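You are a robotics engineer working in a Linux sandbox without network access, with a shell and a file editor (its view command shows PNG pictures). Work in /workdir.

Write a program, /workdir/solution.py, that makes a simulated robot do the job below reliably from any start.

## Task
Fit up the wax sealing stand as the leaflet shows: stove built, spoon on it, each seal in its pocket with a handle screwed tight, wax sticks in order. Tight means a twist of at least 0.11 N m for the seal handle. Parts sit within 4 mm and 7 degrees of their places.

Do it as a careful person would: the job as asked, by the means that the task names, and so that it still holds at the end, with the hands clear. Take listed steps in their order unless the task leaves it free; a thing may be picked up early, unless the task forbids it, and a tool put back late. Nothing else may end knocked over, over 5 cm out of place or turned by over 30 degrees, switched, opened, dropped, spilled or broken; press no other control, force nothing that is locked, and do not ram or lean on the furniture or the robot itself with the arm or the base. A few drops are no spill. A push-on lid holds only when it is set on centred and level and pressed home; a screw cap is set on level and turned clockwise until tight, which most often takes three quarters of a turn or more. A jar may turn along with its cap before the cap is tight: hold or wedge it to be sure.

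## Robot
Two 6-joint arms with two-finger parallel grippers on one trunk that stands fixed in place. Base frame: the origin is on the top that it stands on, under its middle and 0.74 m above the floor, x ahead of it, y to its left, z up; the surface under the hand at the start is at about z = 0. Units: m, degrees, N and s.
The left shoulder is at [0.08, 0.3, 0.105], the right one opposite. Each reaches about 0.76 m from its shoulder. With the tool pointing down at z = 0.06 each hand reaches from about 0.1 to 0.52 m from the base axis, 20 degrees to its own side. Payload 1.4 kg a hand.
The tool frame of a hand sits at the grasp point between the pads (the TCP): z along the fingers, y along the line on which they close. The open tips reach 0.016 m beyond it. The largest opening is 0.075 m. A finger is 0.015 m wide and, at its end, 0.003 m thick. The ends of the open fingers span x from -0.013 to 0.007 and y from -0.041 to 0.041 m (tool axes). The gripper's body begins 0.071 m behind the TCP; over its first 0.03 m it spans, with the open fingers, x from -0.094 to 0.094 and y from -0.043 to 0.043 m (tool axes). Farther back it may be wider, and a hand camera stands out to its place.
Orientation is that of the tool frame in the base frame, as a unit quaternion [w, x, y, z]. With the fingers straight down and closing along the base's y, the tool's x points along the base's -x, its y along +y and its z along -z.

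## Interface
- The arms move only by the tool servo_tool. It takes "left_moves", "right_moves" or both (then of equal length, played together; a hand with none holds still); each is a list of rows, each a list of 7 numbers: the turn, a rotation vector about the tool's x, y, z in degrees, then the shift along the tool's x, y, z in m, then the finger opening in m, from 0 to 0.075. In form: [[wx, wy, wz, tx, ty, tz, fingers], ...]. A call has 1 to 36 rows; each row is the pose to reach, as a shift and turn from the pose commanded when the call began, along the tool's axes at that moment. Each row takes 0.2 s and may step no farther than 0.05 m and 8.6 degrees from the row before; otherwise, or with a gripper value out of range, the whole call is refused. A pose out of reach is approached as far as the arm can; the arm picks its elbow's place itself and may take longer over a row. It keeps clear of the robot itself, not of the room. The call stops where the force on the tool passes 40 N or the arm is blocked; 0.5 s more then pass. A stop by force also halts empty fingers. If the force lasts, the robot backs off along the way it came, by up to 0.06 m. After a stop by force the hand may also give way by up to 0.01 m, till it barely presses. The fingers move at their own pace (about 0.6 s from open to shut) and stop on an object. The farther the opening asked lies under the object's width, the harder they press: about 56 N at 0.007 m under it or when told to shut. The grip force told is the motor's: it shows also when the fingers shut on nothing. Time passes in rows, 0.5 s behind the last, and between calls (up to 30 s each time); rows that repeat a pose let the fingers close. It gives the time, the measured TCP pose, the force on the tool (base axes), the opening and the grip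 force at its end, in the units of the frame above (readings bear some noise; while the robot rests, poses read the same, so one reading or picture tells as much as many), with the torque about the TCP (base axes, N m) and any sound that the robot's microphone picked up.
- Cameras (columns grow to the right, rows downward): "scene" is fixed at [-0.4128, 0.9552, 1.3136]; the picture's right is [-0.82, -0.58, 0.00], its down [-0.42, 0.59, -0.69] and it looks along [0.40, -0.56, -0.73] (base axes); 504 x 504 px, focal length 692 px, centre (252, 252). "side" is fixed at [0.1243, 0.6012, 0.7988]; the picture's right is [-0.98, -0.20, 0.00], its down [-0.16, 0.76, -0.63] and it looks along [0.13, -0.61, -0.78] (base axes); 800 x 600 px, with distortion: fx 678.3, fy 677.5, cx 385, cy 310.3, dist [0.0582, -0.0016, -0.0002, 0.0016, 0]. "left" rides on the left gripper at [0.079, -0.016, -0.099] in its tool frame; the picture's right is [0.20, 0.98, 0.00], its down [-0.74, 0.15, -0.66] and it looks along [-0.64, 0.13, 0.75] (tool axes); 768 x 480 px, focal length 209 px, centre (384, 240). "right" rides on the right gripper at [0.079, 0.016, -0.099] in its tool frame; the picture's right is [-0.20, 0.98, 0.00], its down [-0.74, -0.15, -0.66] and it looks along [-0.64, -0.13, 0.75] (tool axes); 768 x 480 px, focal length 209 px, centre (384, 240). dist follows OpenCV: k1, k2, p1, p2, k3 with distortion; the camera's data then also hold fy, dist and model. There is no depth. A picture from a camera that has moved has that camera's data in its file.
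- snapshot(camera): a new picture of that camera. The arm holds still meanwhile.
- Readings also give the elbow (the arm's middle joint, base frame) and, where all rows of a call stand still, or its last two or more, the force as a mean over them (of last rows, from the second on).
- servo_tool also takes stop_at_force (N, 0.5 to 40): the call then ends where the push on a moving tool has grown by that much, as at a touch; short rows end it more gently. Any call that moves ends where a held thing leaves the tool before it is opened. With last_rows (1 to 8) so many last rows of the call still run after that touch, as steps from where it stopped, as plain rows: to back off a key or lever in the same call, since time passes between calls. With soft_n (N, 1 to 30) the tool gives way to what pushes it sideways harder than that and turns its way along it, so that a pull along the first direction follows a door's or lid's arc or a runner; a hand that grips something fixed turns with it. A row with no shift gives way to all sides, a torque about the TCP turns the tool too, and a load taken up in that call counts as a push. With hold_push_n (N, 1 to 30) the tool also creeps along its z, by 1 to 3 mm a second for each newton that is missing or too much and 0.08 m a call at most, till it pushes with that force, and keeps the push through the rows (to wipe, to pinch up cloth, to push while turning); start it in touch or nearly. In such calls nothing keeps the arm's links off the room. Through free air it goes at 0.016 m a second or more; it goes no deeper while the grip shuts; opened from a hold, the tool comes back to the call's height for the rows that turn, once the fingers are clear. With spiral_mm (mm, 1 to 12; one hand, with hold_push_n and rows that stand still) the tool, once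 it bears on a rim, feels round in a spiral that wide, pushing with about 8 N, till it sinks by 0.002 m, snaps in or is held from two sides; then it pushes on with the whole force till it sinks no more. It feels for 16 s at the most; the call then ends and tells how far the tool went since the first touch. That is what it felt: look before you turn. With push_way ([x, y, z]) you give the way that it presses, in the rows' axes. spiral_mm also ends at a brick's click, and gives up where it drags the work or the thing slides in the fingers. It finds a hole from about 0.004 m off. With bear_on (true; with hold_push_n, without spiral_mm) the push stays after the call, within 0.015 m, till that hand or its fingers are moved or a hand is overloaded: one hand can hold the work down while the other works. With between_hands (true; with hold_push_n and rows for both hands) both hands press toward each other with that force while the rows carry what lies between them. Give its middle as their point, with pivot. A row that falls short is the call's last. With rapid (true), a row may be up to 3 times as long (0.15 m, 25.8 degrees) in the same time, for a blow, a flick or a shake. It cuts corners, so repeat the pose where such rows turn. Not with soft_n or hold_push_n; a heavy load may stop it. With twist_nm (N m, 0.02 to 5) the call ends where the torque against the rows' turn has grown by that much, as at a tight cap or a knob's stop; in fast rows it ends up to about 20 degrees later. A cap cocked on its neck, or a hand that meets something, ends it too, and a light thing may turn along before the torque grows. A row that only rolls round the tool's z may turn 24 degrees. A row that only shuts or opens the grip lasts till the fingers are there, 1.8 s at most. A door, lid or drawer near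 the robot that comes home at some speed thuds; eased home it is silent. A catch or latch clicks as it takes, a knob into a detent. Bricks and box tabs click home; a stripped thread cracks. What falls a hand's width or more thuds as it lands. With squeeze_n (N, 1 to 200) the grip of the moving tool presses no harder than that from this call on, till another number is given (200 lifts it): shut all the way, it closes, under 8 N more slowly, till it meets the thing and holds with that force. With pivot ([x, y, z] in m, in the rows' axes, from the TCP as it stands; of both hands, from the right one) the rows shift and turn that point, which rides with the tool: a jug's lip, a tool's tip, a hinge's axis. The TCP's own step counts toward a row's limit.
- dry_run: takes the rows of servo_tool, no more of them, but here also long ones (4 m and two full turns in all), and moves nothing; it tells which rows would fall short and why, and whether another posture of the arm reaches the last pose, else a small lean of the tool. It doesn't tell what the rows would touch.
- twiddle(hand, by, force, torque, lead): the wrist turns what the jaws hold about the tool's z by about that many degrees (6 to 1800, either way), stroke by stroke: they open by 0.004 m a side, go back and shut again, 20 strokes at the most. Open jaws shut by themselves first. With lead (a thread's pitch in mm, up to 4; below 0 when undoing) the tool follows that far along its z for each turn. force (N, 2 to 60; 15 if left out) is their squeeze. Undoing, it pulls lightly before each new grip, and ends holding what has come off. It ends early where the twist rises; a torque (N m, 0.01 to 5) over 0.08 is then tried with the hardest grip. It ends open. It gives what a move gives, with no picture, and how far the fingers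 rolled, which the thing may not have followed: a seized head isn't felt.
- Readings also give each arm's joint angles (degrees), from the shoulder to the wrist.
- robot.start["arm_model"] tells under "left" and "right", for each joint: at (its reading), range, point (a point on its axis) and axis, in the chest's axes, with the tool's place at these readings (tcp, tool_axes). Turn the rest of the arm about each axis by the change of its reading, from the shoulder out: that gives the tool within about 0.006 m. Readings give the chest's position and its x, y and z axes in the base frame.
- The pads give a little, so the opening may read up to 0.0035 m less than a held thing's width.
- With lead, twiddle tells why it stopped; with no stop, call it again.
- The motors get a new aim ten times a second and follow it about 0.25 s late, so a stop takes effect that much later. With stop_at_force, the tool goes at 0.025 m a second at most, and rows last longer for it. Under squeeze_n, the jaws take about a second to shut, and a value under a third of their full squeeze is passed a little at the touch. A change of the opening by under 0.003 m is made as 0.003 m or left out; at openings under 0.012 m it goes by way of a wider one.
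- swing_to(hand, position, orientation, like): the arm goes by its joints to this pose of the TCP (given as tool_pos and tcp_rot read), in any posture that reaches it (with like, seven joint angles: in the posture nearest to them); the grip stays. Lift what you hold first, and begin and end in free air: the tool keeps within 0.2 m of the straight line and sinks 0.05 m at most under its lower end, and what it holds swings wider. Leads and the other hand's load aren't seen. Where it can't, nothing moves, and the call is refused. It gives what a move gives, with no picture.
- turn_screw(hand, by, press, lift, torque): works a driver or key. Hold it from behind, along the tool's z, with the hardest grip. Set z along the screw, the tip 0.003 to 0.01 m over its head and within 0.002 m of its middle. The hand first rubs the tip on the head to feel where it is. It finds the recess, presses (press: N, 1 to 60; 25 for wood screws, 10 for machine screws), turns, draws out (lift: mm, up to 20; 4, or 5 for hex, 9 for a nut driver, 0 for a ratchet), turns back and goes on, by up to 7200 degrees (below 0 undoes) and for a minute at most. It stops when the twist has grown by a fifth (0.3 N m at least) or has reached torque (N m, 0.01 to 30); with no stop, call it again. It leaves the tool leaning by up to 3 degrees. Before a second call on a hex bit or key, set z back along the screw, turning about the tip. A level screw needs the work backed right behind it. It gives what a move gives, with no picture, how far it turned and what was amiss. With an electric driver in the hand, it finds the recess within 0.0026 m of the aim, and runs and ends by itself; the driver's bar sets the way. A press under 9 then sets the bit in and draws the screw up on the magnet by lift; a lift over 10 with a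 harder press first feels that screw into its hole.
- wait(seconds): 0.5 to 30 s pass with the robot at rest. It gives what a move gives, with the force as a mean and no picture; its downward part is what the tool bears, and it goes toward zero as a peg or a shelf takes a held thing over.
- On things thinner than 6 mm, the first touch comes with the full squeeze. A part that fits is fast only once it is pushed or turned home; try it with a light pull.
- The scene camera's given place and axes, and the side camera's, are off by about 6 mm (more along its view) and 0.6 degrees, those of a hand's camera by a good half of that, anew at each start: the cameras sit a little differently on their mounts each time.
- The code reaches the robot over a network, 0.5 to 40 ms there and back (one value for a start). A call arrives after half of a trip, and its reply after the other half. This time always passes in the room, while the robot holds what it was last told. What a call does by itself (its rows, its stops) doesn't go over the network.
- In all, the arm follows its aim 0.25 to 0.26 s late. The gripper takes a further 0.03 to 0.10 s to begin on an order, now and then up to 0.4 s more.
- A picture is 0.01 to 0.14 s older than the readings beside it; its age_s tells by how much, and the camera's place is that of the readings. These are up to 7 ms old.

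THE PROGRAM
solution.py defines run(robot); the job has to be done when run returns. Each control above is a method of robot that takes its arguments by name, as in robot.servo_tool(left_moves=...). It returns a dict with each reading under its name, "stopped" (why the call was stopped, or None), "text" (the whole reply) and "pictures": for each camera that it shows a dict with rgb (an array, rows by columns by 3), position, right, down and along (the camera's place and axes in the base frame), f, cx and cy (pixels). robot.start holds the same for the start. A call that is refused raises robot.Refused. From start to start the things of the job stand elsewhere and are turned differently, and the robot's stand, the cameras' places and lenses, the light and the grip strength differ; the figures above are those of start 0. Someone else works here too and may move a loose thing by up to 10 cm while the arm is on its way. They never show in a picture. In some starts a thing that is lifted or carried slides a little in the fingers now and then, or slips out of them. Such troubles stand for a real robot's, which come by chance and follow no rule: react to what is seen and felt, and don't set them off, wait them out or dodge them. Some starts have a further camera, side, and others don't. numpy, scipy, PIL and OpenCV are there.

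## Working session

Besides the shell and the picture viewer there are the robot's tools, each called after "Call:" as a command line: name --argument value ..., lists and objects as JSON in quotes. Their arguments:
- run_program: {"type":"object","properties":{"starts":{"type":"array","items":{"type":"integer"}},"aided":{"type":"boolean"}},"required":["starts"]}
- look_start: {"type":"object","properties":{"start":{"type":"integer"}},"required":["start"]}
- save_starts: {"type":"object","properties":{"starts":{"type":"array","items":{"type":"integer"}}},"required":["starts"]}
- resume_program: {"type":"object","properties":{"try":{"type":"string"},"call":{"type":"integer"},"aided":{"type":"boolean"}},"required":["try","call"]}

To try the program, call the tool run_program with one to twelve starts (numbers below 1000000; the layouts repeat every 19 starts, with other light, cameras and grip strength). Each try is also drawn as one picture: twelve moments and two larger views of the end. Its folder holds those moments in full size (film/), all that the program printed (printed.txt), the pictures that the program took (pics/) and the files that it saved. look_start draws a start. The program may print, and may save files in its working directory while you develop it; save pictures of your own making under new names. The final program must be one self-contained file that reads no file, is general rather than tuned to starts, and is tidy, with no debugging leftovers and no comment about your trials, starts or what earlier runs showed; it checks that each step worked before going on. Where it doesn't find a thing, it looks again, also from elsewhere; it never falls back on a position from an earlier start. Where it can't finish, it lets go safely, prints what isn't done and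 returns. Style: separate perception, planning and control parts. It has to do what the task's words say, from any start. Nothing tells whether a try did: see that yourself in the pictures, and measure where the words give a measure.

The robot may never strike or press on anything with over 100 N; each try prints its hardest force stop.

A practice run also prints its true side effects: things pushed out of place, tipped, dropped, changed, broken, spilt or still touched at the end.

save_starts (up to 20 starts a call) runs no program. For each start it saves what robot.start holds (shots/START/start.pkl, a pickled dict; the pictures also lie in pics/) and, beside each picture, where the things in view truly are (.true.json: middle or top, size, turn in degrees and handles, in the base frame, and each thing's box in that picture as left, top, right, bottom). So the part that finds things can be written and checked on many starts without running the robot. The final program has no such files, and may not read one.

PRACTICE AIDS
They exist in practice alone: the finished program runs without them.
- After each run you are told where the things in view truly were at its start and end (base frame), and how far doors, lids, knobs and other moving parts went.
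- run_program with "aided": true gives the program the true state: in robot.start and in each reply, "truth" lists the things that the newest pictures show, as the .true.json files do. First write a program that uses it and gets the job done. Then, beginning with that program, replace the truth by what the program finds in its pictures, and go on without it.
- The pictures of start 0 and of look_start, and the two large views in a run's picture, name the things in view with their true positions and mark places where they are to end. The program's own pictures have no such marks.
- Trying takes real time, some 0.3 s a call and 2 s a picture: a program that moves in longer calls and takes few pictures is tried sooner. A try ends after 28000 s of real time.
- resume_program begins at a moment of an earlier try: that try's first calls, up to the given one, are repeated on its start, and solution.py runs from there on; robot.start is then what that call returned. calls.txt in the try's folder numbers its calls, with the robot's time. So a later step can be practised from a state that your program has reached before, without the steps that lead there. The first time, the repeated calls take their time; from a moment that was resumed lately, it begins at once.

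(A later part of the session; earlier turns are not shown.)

```bash
cd /workdir && cat src/70_skills.py
```

```text
def ramp(*stages):
    """A stroke through stages, each a tool pose, a force, and the number of rows that lead to it."""
    stroke = [stages[0][:2]]
    for (start, before, _), (end, after, rows) in zip(stages, stages[1:]):
        stroke += [(nudged(start, gap(end, start) * share), before + (after - before) * share)
                   for share in np.arange(1, rows + 1) / rows]
    return stroke


class Worker:
    """The two arms, the first at work and the second parked, and what they can do with a part."""

    PUSH = 2.0  # N: enough to feel a part into its seat, too little to shove the stand
    EMPTY = 0.003  # the opening under which the fingers hold nothing
    TWIST = 0.17  # N m over the free twist: a handle is tight, with a margin for the reading
    SCREW_SQUEEZE = 25  # N: the pads slip before a thread is overloaded
    # How far from its last place a part is sought, how far beyond the board, and from what distance.
    SEARCHES = (0.13, 0.05, 0.28), (0.24, 0.09, 0.24), (np.inf, 0.05, 0.31), (np.inf, 0.13, 0.23)

    def __init__(self, robot, scene):
        self.scene = scene
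        self.arms = [Arm(robot, side, scene) for side in ('right', 'left')]
        self.expect_parked()

    # ---- getting about

    def expect_parked(self):
        for arm, other in self.arms, self.arms[::-1]:
            arm.kinematics.other = other.kinematics.capsules(other.kinematics.parked)

    def park(self, arm):
        if np.abs(arm.kinematics.parked - arm.joints).max() > rad(5):
            arm.follow(plan_route(arm, arm.kinematics.parked, arm.fingers, Relief(self.scene.bodies())))

    def use(self, arm):
        if arm is not self.arms[0]:
            self.park(self.arms[0])
            self.arms.reverse()

    def withdraw(self):
        self.park(self.arms[0])

    def get_bearings(self):
        """Have each arm find the stand and calibrate itself on it; returns the pictures taken."""
        pictures = []
        for arm in self.arms:
            arm.follow(joint_steps(arm.joints, arm.kinematics.rest - rad([0, 16, -6, 0, 0, 0])))
        for arm in self.arms[::-1]:
            side = np.sign(arm.kinematics.base[1])

            def move(x, y, z, roll, pitch):
                yaw = heading(np.array([x, side * y]) - arm.calibration.state[:2]) + side * rad(roll)
                arm.follow(joint_steps(arm.joints, arm.path_of(tool_pose((x, side * y, z), yaw, rad(pitch)))))

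            for view in (-0.06, 0.13, 0.17, 10, 10), (-0.09, 0.05, 0.18, 20, 15), (-0.08, 0.2, 0.18, -20, 15):
                move(*view)
                if arm.find_stand():
                    break
            else:
                raise Trouble('the stand is not in sight')
            for view in (-0.05, 0.05, 0.15, 40, 25), (-0.11, 0.08, 0.15, -20, 10), (-0.04, 0.11, 0.15, 10, 25):
                move(*view)
                pictures.append(arm.look())
            self.scene.robot = frame(np.r_[arm.calibration.state[:2] - arm.kinematics.base, 0])
            if arm is not self.arms[0]:
                self.park(arm)
        return pictures

    # ---- looking around

    def survey(self, points, distance, times, pictures=(), least=1):
        """Add to pictures till each point is seen so many times, from different sides and within a distance."""
        lookouts = Lookouts(self.arms, points, distance, Relief(self.scene.bodies()))
        pictures = [picture for picture in pictures if picture.located]
        for picture in pictures:
            lookouts.note(picture)
        while len(pictures) < 30 and (lookout := lookouts.next(self.arms[0], times, least)):
            arm, tool = lookout
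            try:
                self.use(arm)
                arm.fingers = FULL_OPENING
                arm.travel(tool)
            except Refusal:
                continue
            if arm.look().located:
                pictures.append(arm.picture)
                lookouts.note(arm.picture)
        log(' survey', len(points), distance, len(pictures), (lookouts.counts < times).sum())
        return pictures

    def review(self, parts):
        """Look afresh at some parts, and at where the lost ones were; returns the pictures."""
        known = [part for part in parts if part.pose is not None and not self.scene.covered(part)]
        points = [carry(self.scene.pose(part), part.kind.middle) for part in known]
        points += [carry(part.last, part.kind.middle) for part in self.scene.parts if part.last is not None]
        pictures = self.survey(np.array(points), 0.24, 2) if points else []
        for part in known if pictures else ():
            self.scene.track(part, pictures)
        return pictures

    def seek(self, parts, pictures=()):
        """Look for those of some parts that are lost: near where they were, then everywhere."""
        for radius, margin, distance in self.SEARCHES:
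            lost, points = [part for part in parts if part.pose is None], self.scene.ground(margin)
            apart = np.min([np.linalg.norm(points[:, :2] - part.last[:2, 3], axis=1) for part in lost if part.last is not None]
                           + [np.full(len(points), np.inf)], 0)
            if lost and (apart <= radius).any():
                pictures = self.survey(points[apart <= radius], distance, 1, pictures, 2)
                if pictures:
                    Finder(self.scene, pictures).find(lost)
                log(' seek', radius, [(p.kind.name, p.pose is not None and (carry(p.pose, p.kind.middle) * 1e3).round(), p.pose is not None and true_at(p, self.scene)) for p in lost])
                pictures = ()
        for part in parts:
            part.last = None

    # ---- taking, holding and letting go

    def pick(self, part, plan):
        arm, pictures, planned = plan.arm, [], part.pose
        self.use(arm)
        arm.fingers = min(plan.width + 2 * plan.room, FULL_OPENING)
        arm.travel(backed(part.pose @ plan.grasp, HOVER))
        for height in (HOVER, 0.012, 0, 0, 0):
            if pictures:
                arm.line(backed(part.pose @ plan.grasp, height))
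            pictures.append(arm.look())
            part.pose = planned
            self.scene.track(part, pictures)
            if part.pose is None:
                raise Trouble(f'the {part.kind.name} is not where it was')
            miss = gap(arm.tool, backed(part.pose @ plan.grasp, height))
            log('  pick', height, fmt(miss), pictures[-1].counts)
            if height == 0 and np.linalg.norm(miss[:3]) < 0.0016:
                break
        if np.linalg.norm(miss[:3]) > 0.006:
            raise Trouble(f'the hand does not get to the {part.kind.name}')
        arm.grip(0, part.kind.squeeze)
        # The pads centre the part between them and square it up.
        pose = inv(arm.tool) @ part.pose
        gripped = pose @ plan.grasp
        pose = shifted(turned(pose, turn_between(gripped[:3, 1], Y), gripped[:3, 3]), -gripped[1, 3] * Y)
        arm.load, part.pose = Load(part, pose, pose, arm.opening), None
        log('  gripped', arm.opening, plan.width)
        if not -0.0045 < arm.opening - plan.width < 0.002:
            self.let_go(arm)
            raise Trouble(f'the {part.kind.name} is not gripped as planned')
        arm.line(backed(arm.tool, 0.008), backed(arm.tool, HOVER), step=0.008)
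        self.regard(arm, arm.look())

    def fit_load(self, arm, views, tries):
        """Fit the held part to pictures, given with their cameras' poses in the tool."""
        screens = [(shape, inv(arm.tool) @ pose) for shape, pose in self.scene.screens(arm.held)]
        return fit_in_hand(arm.load.part.kind, arm.load.known, views, screens, tries)

    def regard(self, arm, picture, tries=20):
        """See by the hand's own camera whether the held part has slid."""
        load = arm.load
        if arm.opening < self.EMPTY:
            raise Trouble(f'the {load.part.kind.name} has slipped out')
        kept, best = self.fit_load(arm, [(picture, picture.mount)], tries)
        fit = best if best.support > kept.support + 0.06 else kept
        slide = np.linalg.norm(carry(fit.pose - load.known, load.part.kind.shape.corners), axis=1).max()
        load.doubtful |= slide > 0.002 or (tries > 0 and fit.support < 0.3) or abs(arm.opening - load.opening) > 0.0015
        log('   in hand', fmt(gap(fit.pose, load.known)), fit.count, '%.2f %.2f' % (kept.support, best.support), '%.1f' % (slide * 1e3), arm.opening, 'DOUBT' * int(load.doubtful), true_held(arm, kept.pose))
        load.pose, load.opening = kept.pose, arm.opening

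    def witness(self, arm):
        """Have the other arm look at the held part from the side: the hand's own camera cannot tell how far it slid."""
        other, load, views = self.arms[1], arm.load, [(arm.picture, arm.picture.mount)]
        other.kinematics.other, other.fingers = arm.kinematics.capsules(arm.joints), FULL_OPENING
        load.part.pose = arm.held
        for tool in plan_side_views(other, arm, Relief(self.scene.bodies()))[:20:4]:
            try:
                other.travel(tool)
            except Refusal:
                continue
            picture = other.look()
            camera = inv(arm.tool) @ picture.pose
            hulls = [on_finger(hull, np.sign(camera[1, 3]), arm.opening) for hull in FINGER_HULLS] + [BODY_HULL]
            picture.leave_out(carry(arm.tool, hull) for hull in hulls)
            if picture.located:
                views.append((picture, camera))
                break
        self.park(other)
        self.expect_parked()
        load.part.pose = None
        kept, best = self.fit_load(arm, views, 60)
        fit = best if best.support > kept.support + 0.1 / len(views) ** 2 else kept
        log('   WITNESS', len(views), (views[-1][1][:3, 3] * 1e3).round(), fmt(gap(fit.pose, load.known)), fit.count, '%.2f %.2f' % (kept.support, best.support), true_held(arm, fit.pose))
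        load.pose, load.known, load.doubtful = fit.pose, fit.pose, False
        if fit.support < 0.25:
            raise Trouble(f'it is not clear how the {load.part.kind.name} sits in the hand')

    def let_go(self, arm):
        """Open the fingers and back off; the part counts as lost. Returns pictures of where it may have come to rest."""
        self.scene.lose(arm.load.part, arm.held)
        arm.load = None
        arm.grip(max(arm.opening, 0.008) + 0.002 + 2 * FINGER_ROOM)
        beside = arm.look()
        self.back_off(arm)
        return [beside, arm.look()]

    @staticmethod
    def back_off(arm):
        for height in (HOVER, 0.02, 0.01):
            try:
                return arm.line(backed(arm.tool, height), step=0.008)
            except Refusal:
                continue

    def set_down(self, arm, target):
        """Put the held part on the board at a pose."""
        arm.travel(backed(target @ inv(arm.load.pose), 0.015))
        self.regard(arm, arm.look())
        tool = target @ inv(arm.load.pose)
        arm.press(ramp((arm.tool, 0 * Z, 0), (shifted(tool, 0.003 * Z), 0 * Z, 3), (tool, -Z, 3), (tool, 0 * Z, 1)), 0 * Z)
        part = arm.load.part
        self.let_go(arm)
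        self.seek([part], self.review([]))

    def free_hands(self):
        """Get the working hand clear and empty, and the other arm parked."""
        arm = self.arms[0]
        self.park(self.arms[1])
        self.expect_parked()
        if arm.load:
            arm.load.part.pose = None
            arm.grip(0, arm.load.part.kind.squeeze)
            if arm.opening < self.EMPTY:
                self.scene.lose(arm.load.part, self.scene.dropped(arm.load.part.kind, arm.held))
                arm.load = None
        if not arm.load and arm.fingers == 0:
            arm.grip(arm.opening + 2 * FINGER_ROOM)
        if arm.tool[2, 3] < 0.14:
            self.back_off(arm)
        if arm.load:
            self.set_down(arm, plan_aside(arm, Relief(self.scene.bodies())))

    def recover(self, place):
        """After trouble at a place: free the hands, see what has become of the parts around, and seek the lost ones."""
        self.scene.landmarks.doubt_stand(0.002)
        for arm in self.arms:
            arm.calibration.doubt_base(0.001)
        self.free_hands()
        pictures = self.review([part for part in self.scene.parts if part.pose is not None
                                and np.linalg.norm(self.scene.pose(part)[:2, 3] - place[:2]) < 0.12])
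        self.seek([part for part in self.scene.parts if part.last is not None], pictures)

    # ---- fitting

    def insert(self, arm, seat, turn):
        """Feel the held part into its seat: leaning, so that its low edge dips in, sliding it home, then upright.
        Returns whether it went all the way down."""
        def tool(ahead, height, lean):
            return feeling_pose(self.scene.stand @ seat.pose @ turn, seat, lead, ahead, height, lean) @ inv(load.pose)

        def depth():
            return gap(tool(0, 0, 0), arm.tool)[2]

        load, back, push = arm.load, -0.002 * bool(seat.tilt), -self.PUSH * Z
        clear = 0.003 + np.abs(np.sin(seat.tilt)) * np.abs(load.part.kind.shape.solids[0].rings[0]).max()
        for attempt in range(5):
            leads = plan_lead(arm, seat, self.scene.stand @ seat.pose @ turn, Relief(self.scene.bodies()))
            lead = leads[attempt % len(leads)]
            (arm.line if attempt else arm.travel)(tool(back, clear + 0.008 + 0.006 * load.doubtful, 1))
            self.regard(arm, arm.look())
            if load.doubtful or FORCE_WITNESS:
                self.witness(arm)
            miss = arm.settle(lambda: tool(back, clear, 1), 0.0016 if seat.tilt else 0.001)
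            self.regard(arm, arm.picture, 0)
            log('  hover', deg(heading(lead)).round(), fmt(gap(arm.tool, tool(back, clear, 1))), arm.picture.counts, self.scene.landmarks.stand * 1e3)
            load.doubtful |= miss > 0.004
            if load.doubtful:
                continue
            slide, foot = self.PUSH * lead * bool(seat.tilt), load.pose[:3, 3]
            stages = [(arm.tool, 0 * Z, 0), (tool(back, 0, 1), 0 * Z, 2), (tool(back, 0, 1), push, 2)]
            if seat.tilt:
                stages += [(tool(0.0005, -0.001, 1), push + slide, 6), (tool(0.0005, -0.003, 0), push + slide / 3, 6)]
            arm.press(ramp(*stages, (tool(0, -min(seat.depth, 0.006), 0), push, 3)), foot)
            self.scene.landmarks.doubt_stand(0.001)
            self.regard(arm, arm.look(), 0)
            log('  felt', fmt(gap(arm.tool, tool(0, 0, 0))), arm.force, self.scene.landmarks.stand * 1e3)
            if depth() > 0.0025:
                for harder in (1, 2.5):
                    rows = 2 + int((seat.depth - depth()) / 0.004)
                    arm.press(ramp((arm.tool, push, 0), (tool(0, -seat.depth, 0), harder * push, max(rows, 2))), foot)
                    self.regard(arm, arm.look(), 0)
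                    log('  down', fmt(gap(arm.tool, tool(0, 0, 0))), arm.force, self.scene.landmarks.stand * 1e3)
                    if depth() > seat.depth - 0.0025:
                        break
                arm.press(ramp((arm.tool, push, 0), (arm.tool, 0 * Z, 2)), foot)
                return depth() > seat.depth - 0.0035 and not load.doubtful
            arm.press(ramp((arm.tool, push, 0), (arm.tool, 0 * Z, 1), (shifted(arm.tool, 0.008 * Z), 0 * Z, 3)), foot)
            load.doubtful = True
        raise Trouble(f'the {load.part.kind.name} does not go in')

    def place(self, arm, seat, turn):
        """Leave the held part in a seat, and see that it sits there."""
        part = arm.load.part
        home, pictures = self.insert(arm, seat, turn), self.let_go(arm)
        if home:
            part.pose, part.last = self.scene.stand @ seat.pose @ turn, None
            self.scene.accept(part, seat)
            self.scene.track(part, pictures)
        if not part.seat:
            self.seek([part], self.review([]))
            if not self.scene.accept(part, seat):
                raise Trouble(f'the {part.kind.name} does not sit in its place')
        log('  seated', home, true_at(part, self.scene))

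    def tighten(self, handle):
        """Screw a handle down stroke by stroke, till a stroke meets the twist; squeeze harder if the pads slip early."""
        arm, arc = plan_strokes(self.arms, self.scene.pose(handle), Relief(self.scene.bodies([handle])))
        if arm is None:
            raise Impasse('no arm can turn the handle')
        self.use(arm)
        opening = arm.fingers = 0.026 + 2 * FINGER_ROOM
        arm.travel(backed(self.scene.pose(handle) @ arc[0], 0.02))
        arm.look()
        log('  strokes', arm.side, len(arc), deg(arm.path_of(self.scene.pose(handle) @ arc[[0, -1]])).round().tolist())
        arm.settle(lambda: self.scene.pose(handle) @ arc[0], 0.0025)
        bulb, bottom = carry(inv(arc[0]), 0.055 * Z), handle.seat.pose[2, 3] - handle.seat.thread
        share, turned_by, twist, firm, free = (len(arc) - 1) / STROKE_STEPS, 0, 0, 0, []
        while turned_by < 6 and firm < 6 and twist < self.TWIST:
            if turned_by:
                arm.follow(arm.path_of(self.scene.pose(handle) @ arc[-2::-1]))
                arm.look()
            miss = gap(arm.tool, self.scene.pose(handle) @ arc[0])
            arm.grip(0, self.SCREW_SQUEEZE * 1.2 ** max(firm - 1, 0))
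            if not 0.021 < arm.opening < 0.028:
                raise Trouble('the handle is not gripped as planned')
            arm.press([(tool, -Z) for tool in self.scene.pose(handle) @ arc], bulb)
            twist = arm.moment[2] - np.median(free or 0)
            firm = firm + 1 if twist > self.TWIST / 2 else 0
            free += [arm.moment[2]] * (not firm)
            log('   stroke', '%.2f' % turned_by, fmt(miss), arm.opening, '%.2f' % twist, self.scene.landmarks.stand * 1e3, true_at(handle, self.scene))
            arm.grip(opening)
            self.scene.landmarks.doubt_stand(0.0003)
            turned_by, handle.pose[2, 3] = turned_by + share, max(bottom, handle.pose[2, 3] - share * THREAD_PITCH)
        beside = arm.look()
        self.back_off(arm)
        self.scene.track(handle, [beside, arm.look()])
        handle.tight = twist >= self.TWIST and handle.seat is not None and handle.pose[2, 3] < bottom + 0.0025
        if not handle.tight:
            raise Trouble('the handle does not screw down tight')
```

```bash
cd /workdir && cat tmp/mkscene.py; cat tmp/offplan.py; cat tmp/rndplan.py; grep -n "stock\|leaflet\|TROUBLE" runs/020_start50/my.txt | cut -c1-1500
```

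```text
from ds3 import *
import offplan
def scene_of(run,n=None):
    R=Run(run);f=f'/workdir/tmp/scene_{run}.pkl'
    try: poses=pickle.load(open(f,'rb'))
    except Exception:
        first=next(i for i,l in enumerate(R.L) if 'squeeze_n' in l[1])
        M=[m for m in R.M if m['call']<first and m['opening']>.07 and m['located']][1:]
        P=[R.pic(m) for m in M];sc=R.scene(P[-1]);lg=main.log;main.log=lambda *a:0
        Finder(sc,P).find(sc.parts);main.log=lg;poses=[(p.pose,p.doubt) for p in sc.parts];pickle.dump(poses,open(f,'wb'))
    class r: start=R.L[0][2]
    job=Job(r);sc=job.scene
    for p,(a,b) in zip(sc.parts,poses): p.pose,p.doubt=a,b
    for a in job.worker.arms: a.calibration.state[:2]=a.kinematics.base-R.S[:2];a.joints=a.kinematics.parked
    sc.robot=frame([-R.S[0],-R.S[1],0]);sc.leaflet=leaflet_shape(.435),frame([0,-.02,0]);sc.unseen=[]
    return R,job
import sys,pickle,time,json,glob
sys.path.insert(0,'/workdir')
from xp import *
import main
main.log=lambda *a:print(*a)
class R: pass
def make(i):
    r=R();r.start=pickle.load(open(f'/workdir/shots/{i}/start.pkl','rb'))
    import tools_cam
    T=tools_cam.truth(i);T=list(T.values()) if isinstance(T,dict) else T
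    r.log=[('s',{},{'truth':T})];job=Job(r);true_parts(r,job.scene)
    S=np.array([t['centre'] for t in T if t['name']=='sealing stand'][0])
    for a in job.worker.arms: a.calibration.state[:2]=a.kinematics.base-S[:2];a.joints=a.kinematics.parked
    job.scene.robot=frame([-S[0],-S[1],0])
    job.scene.leaflet=leaflet_shape(.42),frame([0,-.02,0])
    job.scene.unseen=[]
    return job
if __name__=='__main__':
  for i in map(int,sys.argv[1:]):
    job=make(i);sc=job.scene;t0=time.time();out=[]
    steps=[(s.kind,s) for s in SEATS]
    for kind,seat in steps:
        parts=[p for p in sc.parts if p.kind is kind and not p.seat and p.pose is not None]
        if not parts: out.append(kind.name[:5]+':none');continue
        txt=kind.name[:6]+':'
        for _ in range(3):
            opts=[]
            for p in parts:
                tg,rl=sc.stand@seat.pose@kind.symmetry,Relief(sc.bodies([p]));opts.append((p,tg,rl,plan_move(job.worker.arms,kind,p.pose,tg,rl)))
            d=[(p,pl) for p,_,_,pl in opts if pl]
            if d:
                p,pl=min(d,key=lambda o:o[1].cost);txt+='%s%.1f'%(pl.arm.side[0],pl.cost);p.pose,p.seat=pl.target,seat;break
            for p,tg,rl,_ in opts:
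                pl=plan_staging(job.worker.arms,kind,p.pose,tg,rl)
                if pl: txt+='S%s%.1f>'%(pl.arm.side[0],pl.cost);p.pose=pl.target;break
            else: txt+='FAIL';break
        if kind is HANDLE and p.seat:
            a,arc=plan_strokes(job.worker.arms,p.pose,Relief(sc.bodies([p])));txt+='/%s%d'%(a.side[0],len(arc)) if a else '/NONE'
        out.append(txt)
    print(i,' '.join(out),'%.0fs'%(time.time()-t0),flush=True)
from xp import *
import offplan,collections
main.log=lambda *a:0
rng=np.random.default_rng(int(sys.argv[2]));name=sys.argv[1];N=int(sys.argv[3])
K={'light':TEA_LIGHT,'plate':PLATE,'spoon':SPOON,'handle':HANDLE,'seal':SEALS['hexagon']}[name]
COM={'spoon':np.array([.038,0,.011])}.get(name,K.middle)
def settle(sc,P):
    for s in (8,4,2,1,.5):
        for _ in range(3):
            v=rng.normal(size=(60,3))*rad([s,s,0]);v[0]=0;c=carry(P,COM)
            Q=frame(c,rot(v))@frame(-c)@P;C=carry(Q,K.shape.corners)
            Q=shifted(Q,(sc.floor(C)-C[...,2]).max(-1)[:,None]*Z);P=Q[carry(Q,COM)[:,2].argmin()]
    return P
res=collections.Counter();bad=[]
for n in range(N):
    i=rng.choice([0,1,3,6,10,12]);job=offplan.make(i);sc=job.scene;S=-sc.robot[:2,3]
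    part=next(p for p in sc.parts if p.kind is K and p.pose is not None)
    done=[s for s in SEATS[:[s.kind for s in SEATS].index(K)+2*(K is HANDLE)]]
    for s in done:
        q=next((p for p in sc.parts if p.kind is s.kind and not p.seat and p is not part),None)
        if q: q.pose,q.seat=s.pose,s
    seat=[s for s in SEATS if s.kind is K][-1]
    while True:
        xy=np.array([rng.uniform(.12,.3),rng.uniform(-.32,.38)])-S if name in('light','plate','spoon') else np.array([rng.uniform(-.2,.16),rng.uniform(-.42,-.16)])
        if len(sys.argv)>4 and name in('light','plate','spoon'): xy[0]=-.225+rng.uniform(-.04,.02)
        P=level_frame(*xy,rng.uniform(0,7))@K.rests[0];P=settle(sc,sc.dropped(K,P))
        C=carry(P,K.shape.points)
        rl=Relief([b for b in sc.bodies([part]) if b[0] is not BOARD_SHAPE]+[(FITTINGS_SHAPE,np.eye(4))])
        if rl.clearance(C*[1,1,0]+.001*Z)>=.004 and K.lean(P)<rad(40) and (xy+S)[0]>.11: break
    part.pose=P;tg,rl=sc.stand@seat.pose@K.symmetry,Relief(sc.bodies([part]))
    pl=plan_move(job.worker.arms,K,P,tg,rl);r='direct'
    if not pl: pl=plan_staging(job.worker.arms,K,P,tg,rl);r='staged' if pl else 'FAIL'
    if pl and pl.cost>5: r+='-hard'
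    res[r]+=1
    if r=='FAIL': bad.append((i,P));print('  FAIL',i,'base',((carry(P,K.middle)[:2]+S)*1e3).round(),'cell',(carry(P,K.middle)*1e3).round(),'x',P[:3,0].round(2).tolist(),'z',P[:3,2].round(2).tolist())
print(name,dict(res));pickle.dump(bad,open(f'/workdir/tmp/bad_{name}.pkl','wb'))
2:leaflet 0.0020000000000000573 0.9520427499498639 -0.007703932320199362
26:stock [('red wax stick', array([ 15., 265.,  54.]), '(15 265 54 y-90 t0)'), ('green wax stick', array([ 60., 265.,  54.]), '(60 265 54 y-90 t0)'), ('blue wax stick', array([-30., 265.,  54.]), '(-30 265 54 y-90 t0)'), ('stove leg', array([-30., 200.,  44.]), '(-30 200 44 y-90 t0)'), ('stove leg', array([ 15., 200.,  44.]), '(15 200 44 y-90 t0)'), ('stove leg', array([ 60., 200.,  44.]), '(60 200 44 y-90 t0)'), ('seal handle', array([ -13., -261.,   20.]), '(-13 -260 21 y-152 t85)'), ('seal handle', array([ -10., -342.,   20.]), '(-11 -341 21 y7 t85)'), ('seal handle', array([ 113., -249.,   15.]), '(113 -249 15 y-136 t95)'), ('melting spoon', array([-187.,  280.,   15.]), '(-187 280 16 y65 t4)'), ('stove plate', array([-228.,  123.,   13.]), '(-234 121 11 y-161 t15)'), ('square seal', array([ -32., -167.,   23.]), '(-32 -167 23 y-177 t0)'), ('hexagon seal', array([  60., -200.,   23.]), '(60 -200 23 y-90 t0)'), ('oval seal', array([ -83., -188.,   23.]), '(-83 -188 23 y-155 t0)'), ('tea light', array([-127.,  173.,   17.]), '(-127 173 16 y25 t0)')]
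29:TROUBLE the tea light is not where it was t 110/39 attempt:2291 fill:2280 pick:1998
195:TROUBLE the seal handle is not where it was t 441/280 attempt:2291 fill:2280 pick:1998
269:TROUBLE there is no way to take the seal handle to its place t 910/466 attempt:2291 fill:2277 plan:2271
274:TROUBLE there is no way to take the seal handle to its place t 927/475 attempt:2291 fill:2277 plan:2271
277:TROUBLE there is no way to take the seal handle to its place t 936/480 attempt:2291 fill:2277 plan:2271
```

```bash
cd /workdir && cat src/40_kin.py; cat ds3.py; cat xp.py
```

```text
# ======================================================================================================== planning

class Kinematics:
    """One arm's joints as the robot reads them. Joint vectors hold the six moving joints, in radians."""

    MOVING = [0, 1, 3, 4, 5, 6]
    UPRIGHT = rad([0, 0, 90, 90, 90, 0])

    def __init__(self, model, chest):
        self.limits = rad(model['range'])[self.MOVING].T
        self.rest = rad(model['at'])[self.MOVING]
        self.points = np.array(model['point'])[self.MOVING] + chest
        self.axes = unit(np.array(model['axis'])[self.MOVING])
        self.tool = frame(np.add(model['tcp'], chest), Rotation.from_matrix(np.transpose(model['tool_axes'])).as_matrix())
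        tool, points, axes = self.forward(self.UPRIGHT)
        self.base, self.shoulder = points[0, :2], np.array([points[1, 0] - points[0, 0], points[1, 2]])
        self.signs = np.round([axes[0, 2], axes[4, 0], axes[5, 2]])
        forearm = points[3] - points[2]
        self.upper, self.fore = np.linalg.norm(points[2] - points[1]), np.linalg.norm(forearm)
        self.bend = np.arctan2(forearm[2], forearm[0])
        self.limits[0, 2] = max(self.limits[0, 2], self.bend + rad(10))
        self.neck = points[3, 2] - points[4, 2]
        self.wrist = carry(inv(tool), [points[5, 0], points[5, 1], points[4, 2]])
        outward = np.sign(self.base[1]) * rad(15)
        self.parked = self.inverse(tool_pose(np.r_[self.base, 0.2] + 0.23 * spin(Z, outward) @ X, outward, rad(25)))[0]
        self.other = []  # the other arm's capsules
        self.shunned, self.dislikes = np.zeros((0, 6)), np.zeros(0)  # postures that have led to trouble

    def forward(self, joints):
        """The tool's pose, and a point on and the direction of each joint's axis."""
        moved, points, axes = np.eye(4), [], []
        for point, axis, angle in zip(self.points, self.axes, (joints - self.rest).T):
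            moved = moved @ frame(point, spin(axis, angle)) @ frame(-point)
            points.append(carry(moved, point))
            axes.append(moved[..., :3, :3] @ axis)
        return moved @ self.tool, np.array(points), np.array(axes)

    def inverse(self, poses):
        """Joint vectors for tool poses (NaN beyond reach), and the frames of the wrist's middle link."""
        wrist = poses[..., :3, :3] @ self.wrist + poses[..., :3, 3]
        azimuth = heading(wrist[..., :2] - self.base)
        local = spin(Z, -azimuth) @ poses[..., :3, :3]
        pitch = np.arctan2(local[..., 0, 2], -local[..., 2, 2])
        lean = np.arcsin(np.clip(local[..., 1, 2], -1, 1))
        roll = heading((spin(X, -lean) @ spin(Y, pitch) @ local)[..., :, 0] * -1)
        out = np.linalg.norm(wrist[..., :2] - self.base, axis=-1) - self.neck * np.sin(pitch) - self.shoulder[0]
        up = wrist[..., 2] + self.neck * np.cos(pitch) - self.shoulder[1]
        shoulder, elbow = self.folded(out, up)
        joints = np.stack([self.signs[0] * azimuth, shoulder, elbow, np.pi - pitch - shoulder - elbow,
                           np.pi / 2 + self.signs[1] * lean, self.signs[2] * roll], -1)
        return joints, frame(wrist, spin(Z, azimuth) @ spin(Y, -pitch))

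    def folded(self, out, up):
        """The shoulder and elbow angles that bring the forearm's end so far out and up from the shoulder."""
        with np.errstate(invalid='ignore'):
            elbow = np.arccos((out ** 2 + up ** 2 - self.upper ** 2 - self.fore ** 2) / (2 * self.upper * self.fore))
        shoulder = np.arctan2(out, up) - np.arctan2(self.fore * np.sin(elbow), self.upper + self.fore * np.cos(elbow))
        return shoulder, elbow + self.bend

    def lifted(self, joints, rise, pull):
        """The posture with the wrist higher and nearer, and with the hand pitched alike as far as it can be."""
        angles = np.array([joints[1], joints[1] + joints[2] - self.bend])
        out, up = np.array([np.sin(angles), np.cos(angles)]) @ [self.upper, self.fore] + [-pull, rise]
        longest = max(0.97 * (self.upper + self.fore), np.hypot(out + pull, up - rise))
        shoulder, elbow = self.folded(min(out, np.sqrt(longest ** 2 - up ** 2)), up)
        wrist = min(joints[1:4].sum() - shoulder - elbow, max(joints[3], self.limits[1, 3] - rad(4)))
        return np.r_[joints[0], shoulder, elbow, wrist, joints[4:]]

    def room(self, joints):
        """How far the joint nearest to a limit is from it; negative out of reach."""
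        return np.nan_to_num(np.minimum(joints - self.limits[0], self.limits[1] - joints).min(-1), nan=-1.0)

    def capsules(self, joints):
        """The arm's links and hand, each as two ends and a radius."""
        tool, points, _ = self.forward(joints)
        hand = carry(tool, [(-0.085, 0, -0.085), (0.088, 0, -0.107), (-0.043, 0, -0.1), (0, 0, 0)])
        return [(*points[1:3], 0.05), (*points[2:4], 0.05), (points[3], hand[2], 0.06), (*hand[:2], 0.08), (*hand[2:], 0.06)]

    def elbow_room(self, joints):
        """How far the arm keeps off its own base and upper arm, the mast and the other arm."""
        tools, points, _ = self.forward(joints)
        posts = [(0 * Z, 0.06 * Z, 0.055), (0 * Z, Z, 0.04)] + self.other
        hand, radii = carry(tools, HAND_BALLS[:, :3]), HAND_BALLS[:, 3]
        own = [(np.r_[self.base, 0], np.r_[self.base, 0.07], 0.062), (points[1, ..., None, :], points[2, ..., None, :], 0.042)]
        rooms = [(off_line(hand, start, end) - radius - radii).min(-1) for start, end, radius in own + posts]
        forearm = np.linspace(points[2], points[3], 5)
        return np.min(rooms + [off_line(forearm, start, end).min(0) - radius - 0.035 for start, end, radius in posts], 0)

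    def crowding(self, joints):
        """The cost of coming near the robot's own body, or near shunned postures."""
        distances = np.linalg.norm((joints[..., None, :] - self.shunned) / rad([8, 8, 4, 8, 8, 20]), axis=-1)
        return 1.5 * np.clip(1 - self.elbow_room(joints) / 0.025, 0, None) ** 2 + np.exp(-distances ** 2) @ self.dislikes

    def shun(self, joints, dislike):
        self.shunned, self.dislikes = np.vstack([self.shunned, joints]), np.append(self.dislikes, dislike)

    def strain(self, joints):
        """How awkward a posture is: near its limits, crowded, stretched out, or with the wrist bent."""
        near = np.clip(1 - np.minimum(joints - self.limits[0], self.limits[1] - joints) / rad(20), 0, 1)
        pitch = np.pi - joints[..., 1:4].sum(-1)
        return (np.sum(near ** 2, -1) + 0.5 * np.cos(joints[..., 2] / 2) ** 2 + 0.5 * (pitch - rad(15)) ** 2
                + 0.5 * (joints[..., 4] - np.pi / 2) ** 2 + 0.05 * joints[..., 5] ** 2 + self.crowding(joints))

    def loads(self, joints):
        """The torques that the arm's own weight puts on its joints."""
        _, shoulder, elbow, wrist, lean, _ = np.moveaxis(joints, -1, 0)
        hand = 1.4 * np.sin(shoulder + elbow + wrist)
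        forearm = hand + 19 * self.fore * np.sin(shoulder + elbow - self.bend)
        upper = forearm + 31 * self.upper * np.sin(shoulder)
        return np.stack([0 * hand, upper, forearm, hand, 0.4 * np.cos(lean), 0 * hand], -1)


class Calibration:
    """A Kalman filter on how the tool's true pose in the cell follows from an arm's joint readings."""

    BASE, OFFSETS, TOOL, SAG, LOCAL = (slice(i, i + 6) for i in range(0, 30, 6))
    SPREAD = np.r_[0.08, 0.1, 0.005, rad([0.5, 1, 0.5]), rad([1, 1, 1, 1.5, 2, 3]), [0.0015] * 3, rad([0.5] * 3),
                   rad([0, 0.05, 0.1, 0.3, 0.8, 0]), [0.0007] * 3, rad([0.17] * 3)]
    PLAY = rad([0.17, 0.03, 0.03, 0.06, 0.12, 0.11])
    SIGHT = np.diag(np.r_[[0.0002] * 3, rad([0.05] * 3)] ** 2)

    def __init__(self, kinematics, stand):
        self.kinematics = kinematics
        self.state, self.covariance = np.zeros(30), np.diag(self.SPREAD ** 2)
        self.state[:2], self.state[self.SAG][3] = kinematics.base - stand, rad(0.5)

    def ends(self, state):
        """The frames before the first joint and behind the last."""
        base = nudged(np.eye(4), state[self.BASE]) @ frame(np.r_[-self.kinematics.base, 0])
        return base, nudged(np.eye(4), state[self.TOOL])

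    def predict(self, joints, slack, state=None):
        state = self.state if state is None else state
        joints = joints + state[self.OFFSETS] + state[self.SAG] * self.kinematics.loads(joints) - self.PLAY * slack
        base, tool = self.ends(state)
        return nudged(base @ self.kinematics.forward(joints)[0] @ tool, state[self.LOCAL])

    def joints_for(self, poses):
        """The readings at which the tool has these poses, play aside, and the wrist link's frames."""
        base, tool = self.ends(self.state)
        local = self.state[self.LOCAL]
        poses = frame(poses[..., :3, 3] - local[:3], rot(-local[3:]) @ poses[..., :3, :3])
        joints, links = self.kinematics.inverse(inv(base) @ poses @ inv(tool))
        joints = joints - self.state[self.OFFSETS]
        return joints - self.state[self.SAG] * self.kinematics.loads(joints), base @ links

    def travel(self, change):
        """What holds only near the last picture fades as the joints move."""
        fade = np.ones(30)
        fade[self.LOCAL] = np.exp(-np.linalg.norm(change) / rad(40) - 0.05)
        self.state = self.state * fade
        self.covariance = self.covariance * np.outer(fade, fade) + np.diag((1 - fade ** 2) * self.SPREAD ** 2)

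    def doubt_base(self, shift):
        """Allow that the board, which carries the cell frame, has been shoved."""
        self.covariance[[0, 1, 5], [0, 1, 5]] += np.square([shift, shift, shift / 0.4])

    def expect(self, joints, slack, mount):
        """The camera's expected pose, how it depends on the state, and its covariance."""
        camera = self.predict(joints, slack) @ mount
        slopes = np.array([gap(self.predict(joints, slack, self.state + step) @ mount, camera)
                           for step in 1e-5 * np.eye(30)]).T / 1e-5
        return camera, slopes, slopes @ self.covariance @ slopes.T + self.SIGHT

    def learn(self, slopes, covariance, step, information):
        """Take in a picture that moved the camera's expected pose by step, given this information on it."""
        gain = self.covariance @ slopes.T @ np.linalg.inv(covariance)
        left = np.linalg.inv(np.linalg.inv(covariance) + information)
        self.state = self.state + gain @ step
        self.covariance = self.covariance - gain @ (covariance - left) @ gain.T


from ds2 import *
class Run:
    def __init__(s,run):
        d=s.d=glob.glob(f'/workdir/runs/{run}')[0];s.L=pickle.load(open(d+'/log.pkl','rb'));s.M=pickle.load(open(d+'/pics.pkl','rb'))
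        files=[f for f in sorted(glob.glob(d+'/pics/*.png'),key=lambda f:int(f.split('/')[-1].split('_')[0])) if '/000_' not in f]
        s.F=dict(zip([i for i,l in enumerate(s.L) if l[0]=='snapshot'],files))
        s.S=next((np.array(t['centre'])*[1,1,0] for n,k,r in s.L for t in r.get('truth',[]) if t['name']=='sealing stand'),None)
    def pic(s,m):
        data=dict(s.L[m['call']][2]['pictures'][m['side']]);data['rgb']=cv2.imread(s.F[m['call']])[...,::-1]
        p=Picture(data,m['mount'],m['opening']);p.pose,p.located,p.meta,p.file,p.call=m['pose'],m['located'],m,s.F[m['call']],m['call']
        p.truth=[dict(t,centre=np.array(t['centre'])-s.S) for t in s.L[m['call']][2].get('truth',[])]
        return p
    def pics(s,a,b): return [s.pic(m) for m in s.M if a<=m['call']<=b]
    def scene(s,p):
        sc=Scene();sc.landmarks.stand=p.meta['stand'].copy();sc.unseen=[];sc.robot=frame([-s.S[0],-s.S[1],0]);return sc
def label(im,t):
    cv2.putText(im,str(t),(3,12),0,.4,(0,255,255),1);return im
def views_of(R,c,n=3,a=0,b=9999,pred=lambda m:True):
    def key(m):
        l=carry(inv(m['pose']),c);u=208.7*l[:2]/max(l[2],1e-3)
        return np.linalg.norm(l)+(l[2]<.03 or abs(u[0])>330 or u[1]<-200 or u[1]>60)*9
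    return [R.pic(m) for m in sorted([m for m in R.M if a<=m['call']<=b and pred(m)],key=key)[:n]]
"""helpers for experiments"""
import sys,time,pickle,traceback
from main import *
from dev import Logged
np.set_printoptions(suppress=True,precision=1,linewidth=200)
LOG=[]
def say(*a):
    with open('my.txt','a') as f: print(*a,file=f)
def fmt(g): return f'{g[:3]*1e3} {deg(g[3:])}'
def view(a,x,y,z,roll=0,pitch=0):
    return tool_pose([x,y,z],heading(np.array([x,y])-a.calibration.state[:2])+rad(roll),rad(pitch))
def anchor(a):
    sg=1 if a.side=='left' else -1
    a.line(view(a,-0.05,sg*0.29,0.17,0,5),view(a,-0.06,sg*0.13,0.17,sg*10,5),step=.03)
    assert a.find_stand()
    for v in [(-.04,sg*.04,.15,sg*40,20),(-.1,sg*.08,.14,-sg*20,5),(-.02,sg*.1,.14,sg*10,25)]:
        try: a.line(view(a,*v),step=.03,turn=rad(6));a.look()
        except Trouble: say('unreachable',v)
def settle(a,T,tol=.001,n=4):
    for k in range(n):
        a.line(T);a.look();e=gap(a.tool,T);say('   settle',fmt(e))
        if np.linalg.norm(e[:3])<tol: break
def truth(robot,name,near=None):
    S=np.array([t['centre'] for t in robot.start['truth'] if t['name']=='sealing stand'][0])*[1,1,0]
    for n,k,r in robot.log[::-1]:
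        c=[t for t in r.get('truth',[]) if t['name']==name]
        if c:
            t=min(c,key=lambda t:np.linalg.norm((t['centre']-S)[:2]-near[:2])) if near is not None else c[0]
            return '(%.0f %.0f %.0f y%.0f t%.0f)'%(*(np.array(t['centre'])-S)*1e3,t['yaw'],t['tilt'])
def wrapped(go):
    def run(robot):
        robot=Logged(robot);with_truth(robot)
        try: go(robot)
        except Exception: say(traceback.format_exc())
        finally: robot.save();pickle.dump(PICS,open('pics.pkl','wb'))
    return run
def ramp(a,b,n):
    g=gap(b[0],a[0]);return [(nudged(a[0],g*k/n),a[1]+(b[1]-a[1])*k/n) for k in range(0,n+1)]

def true_parts(robot,scene):
    """seed the scene from the truth"""
    T={}
    for n,k,r in robot.log:
        for t in r.get('truth',[]): T[(t['name'],)+tuple(np.round(np.array(t['centre'][:2])/.01))]=t
    S=np.array([t['centre'] for t in T.values() if t['name']=='sealing stand'][0])*[1,1,0]
    
    K={'tea light':TEA_LIGHT,'stove plate':PLATE,'seal handle':HANDLE,'melting spoon':SPOON,'stove leg':LEG,'sealing wax stick':STICKS['red'],**{k.name:k for k in SEALS.values()}}
    for t in T.values():
        if t['name'] not in K: continue
        k=K[t['name']];c=np.array(t['centre'])-S;R=spin(Z,rad(t['yaw']+{'hexagon seal':30,'oval seal':90,'melting spoon':180}.get(t['name'],0)))@spin(Y,rad(t['tilt']))
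        if any(p.pose is not None and p.kind.name[-5:]==k.name[-5:] and np.linalg.norm(carry(p.pose,k.middle)-c)<.01 for p in scene.parts): continue
        k=STICKS[['blue','red','green'][int(round((c[0]+.03)/.045))]] if 'stick' in t['name'] else k
        P=frame(c-R@k.middle,R);next(p for p in scene.parts if p.kind is k and p.pose is None).pose=P
def reyaw(scene,part,pics):
    k=part.kind;c=carry(part.pose,k.middle);best=None
    for a in rad(np.arange(0,360,10)):
        P=turned(part.pose,Z*a,c)
        f=fit_shape(k.shape,P,doubt([.002]*3,[3,3,6],lever=P[:3,:3]@k.middle),[(p,p.pose) for p in pics],reaches=(4,2))
        if best is None or f.support>best.support: best=f
    part.pose=best.pose;say('reyaw',best.support,best.count)
def in_hand(a):
    p=a.look();k=a.load.part.kind
    f=fit_shape(k.shape,a.load.pose,doubt([.0007,.0003,.0007],[.5,1.5,.5],lever=-a.load.pose[:3,3]),[(p,p.mount)])
    say('   in hand',fmt(gap(f.pose,a.load.pose)),f.count,'%.2f'%f.support);a.load.pose=f.pose
def pick(scene,part,plan):
    a=plan.arm;a.fingers=min(plan.width+2*FINGER_ROOM,.075)
    a.travel(backed(part.pose@plan.grasp,HOVER));pics=[]
    for h in (None,.012,0,0):
        if h is not None: a.line(backed(part.pose@plan.grasp,h))
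        pics.append(a.look());f=scene.track(part,pics);e=gap(a.tool,backed(part.pose@plan.grasp,HOVER if h is None else h))
        say('  pick',h,fmt(e),f.count,'%.2f'%f.support,pics[-1].counts)
        if h==0 and np.linalg.norm(e[:3])<.0015: break
    r=a.grip(0,part.kind.squeeze);a.load=Load(part,inv(a.tool)@part.pose);a.load.pose[1,3]-=carry(a.load.pose,plan.grasp[:3,3])[1];part.pose=None
    say('  gripped',a.opening,r[a.side+'_gripper_force']);in_hand(a)
    a.line(backed(a.tool,HOVER));in_hand(a)

import main
_f0=main.Arm.follow
def _follow(s,path,**o):
    q0=s.joints.copy();r=_f0(s,path,**o)
    with open('moves.txt','a') as f: print(int(s.side=='left'),*s.joints,*(s.joints-q0),*(s.aim-s.joints),*s.slack,*(s.joints-s.calibration.PLAY*s.slack-path[-1]),*s.bias,file=f)
    return r
main.Arm.follow=_follow

PICS=[]
_l0=main.Arm.look
def _look(s,picture=None):
    p=_l0(s,picture);p.call=len(s.robot.log)-1
    PICS.append(dict(call=p.call,side=s.side,pose=p.pose,mount=p.mount,opening=p.opening,located=p.located,counts=p.counts,stand=s.scene.landmarks.stand.copy(),tool=s.tool,load=s.load and (s.load.part.kind.name,s.load.pose.copy())));return p
main.Arm.look=_look
def with_truth(robot):
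    def TRUE(part,scene):
        n='sealing wax stick' if 'stick' in part.kind.name else part.kind.name
        return truth(robot,n,carry(scene.pose(part),part.kind.middle)) if 'truth' in robot.start else ''
    def HELD(arm,pose):
        if 'truth' not in robot.start: return ''
        k=arm.load.part.kind;n='sealing wax stick' if 'stick' in k.name else k.name
        S=np.array([t['centre'] for t in robot.start['truth'] if t['name']=='sealing stand'][0])*[1,1,0]
        P=arm.tool@pose;c=carry(P,k.middle)
        r=[r for n_,k_,r in robot.log[::-1][:40] if n_=='snapshot'][:1]
        c_=[t for t in (r[0].get('truth',[]) if r else []) if t['name']==n]
        if not c_: return 'T?'
        t=min(c_,key=lambda t:np.linalg.norm(t['centre']-S-c))
        return 'T(%.0f %.0f %.0f t%.0f/%.0f)'%(*(c-t['centre']+S)*1e3,deg(angle_between(P[:3,2],Z)),t['tilt'])
    def NOW(job): return '%.0f/%d'%([r['time_s'] for n,k,r in robot.log if 'time_s' in r][-1],len(robot.log)-1)
    main.TRUE,main.HELD,main.NOW=TRUE,HELD,NOW
```

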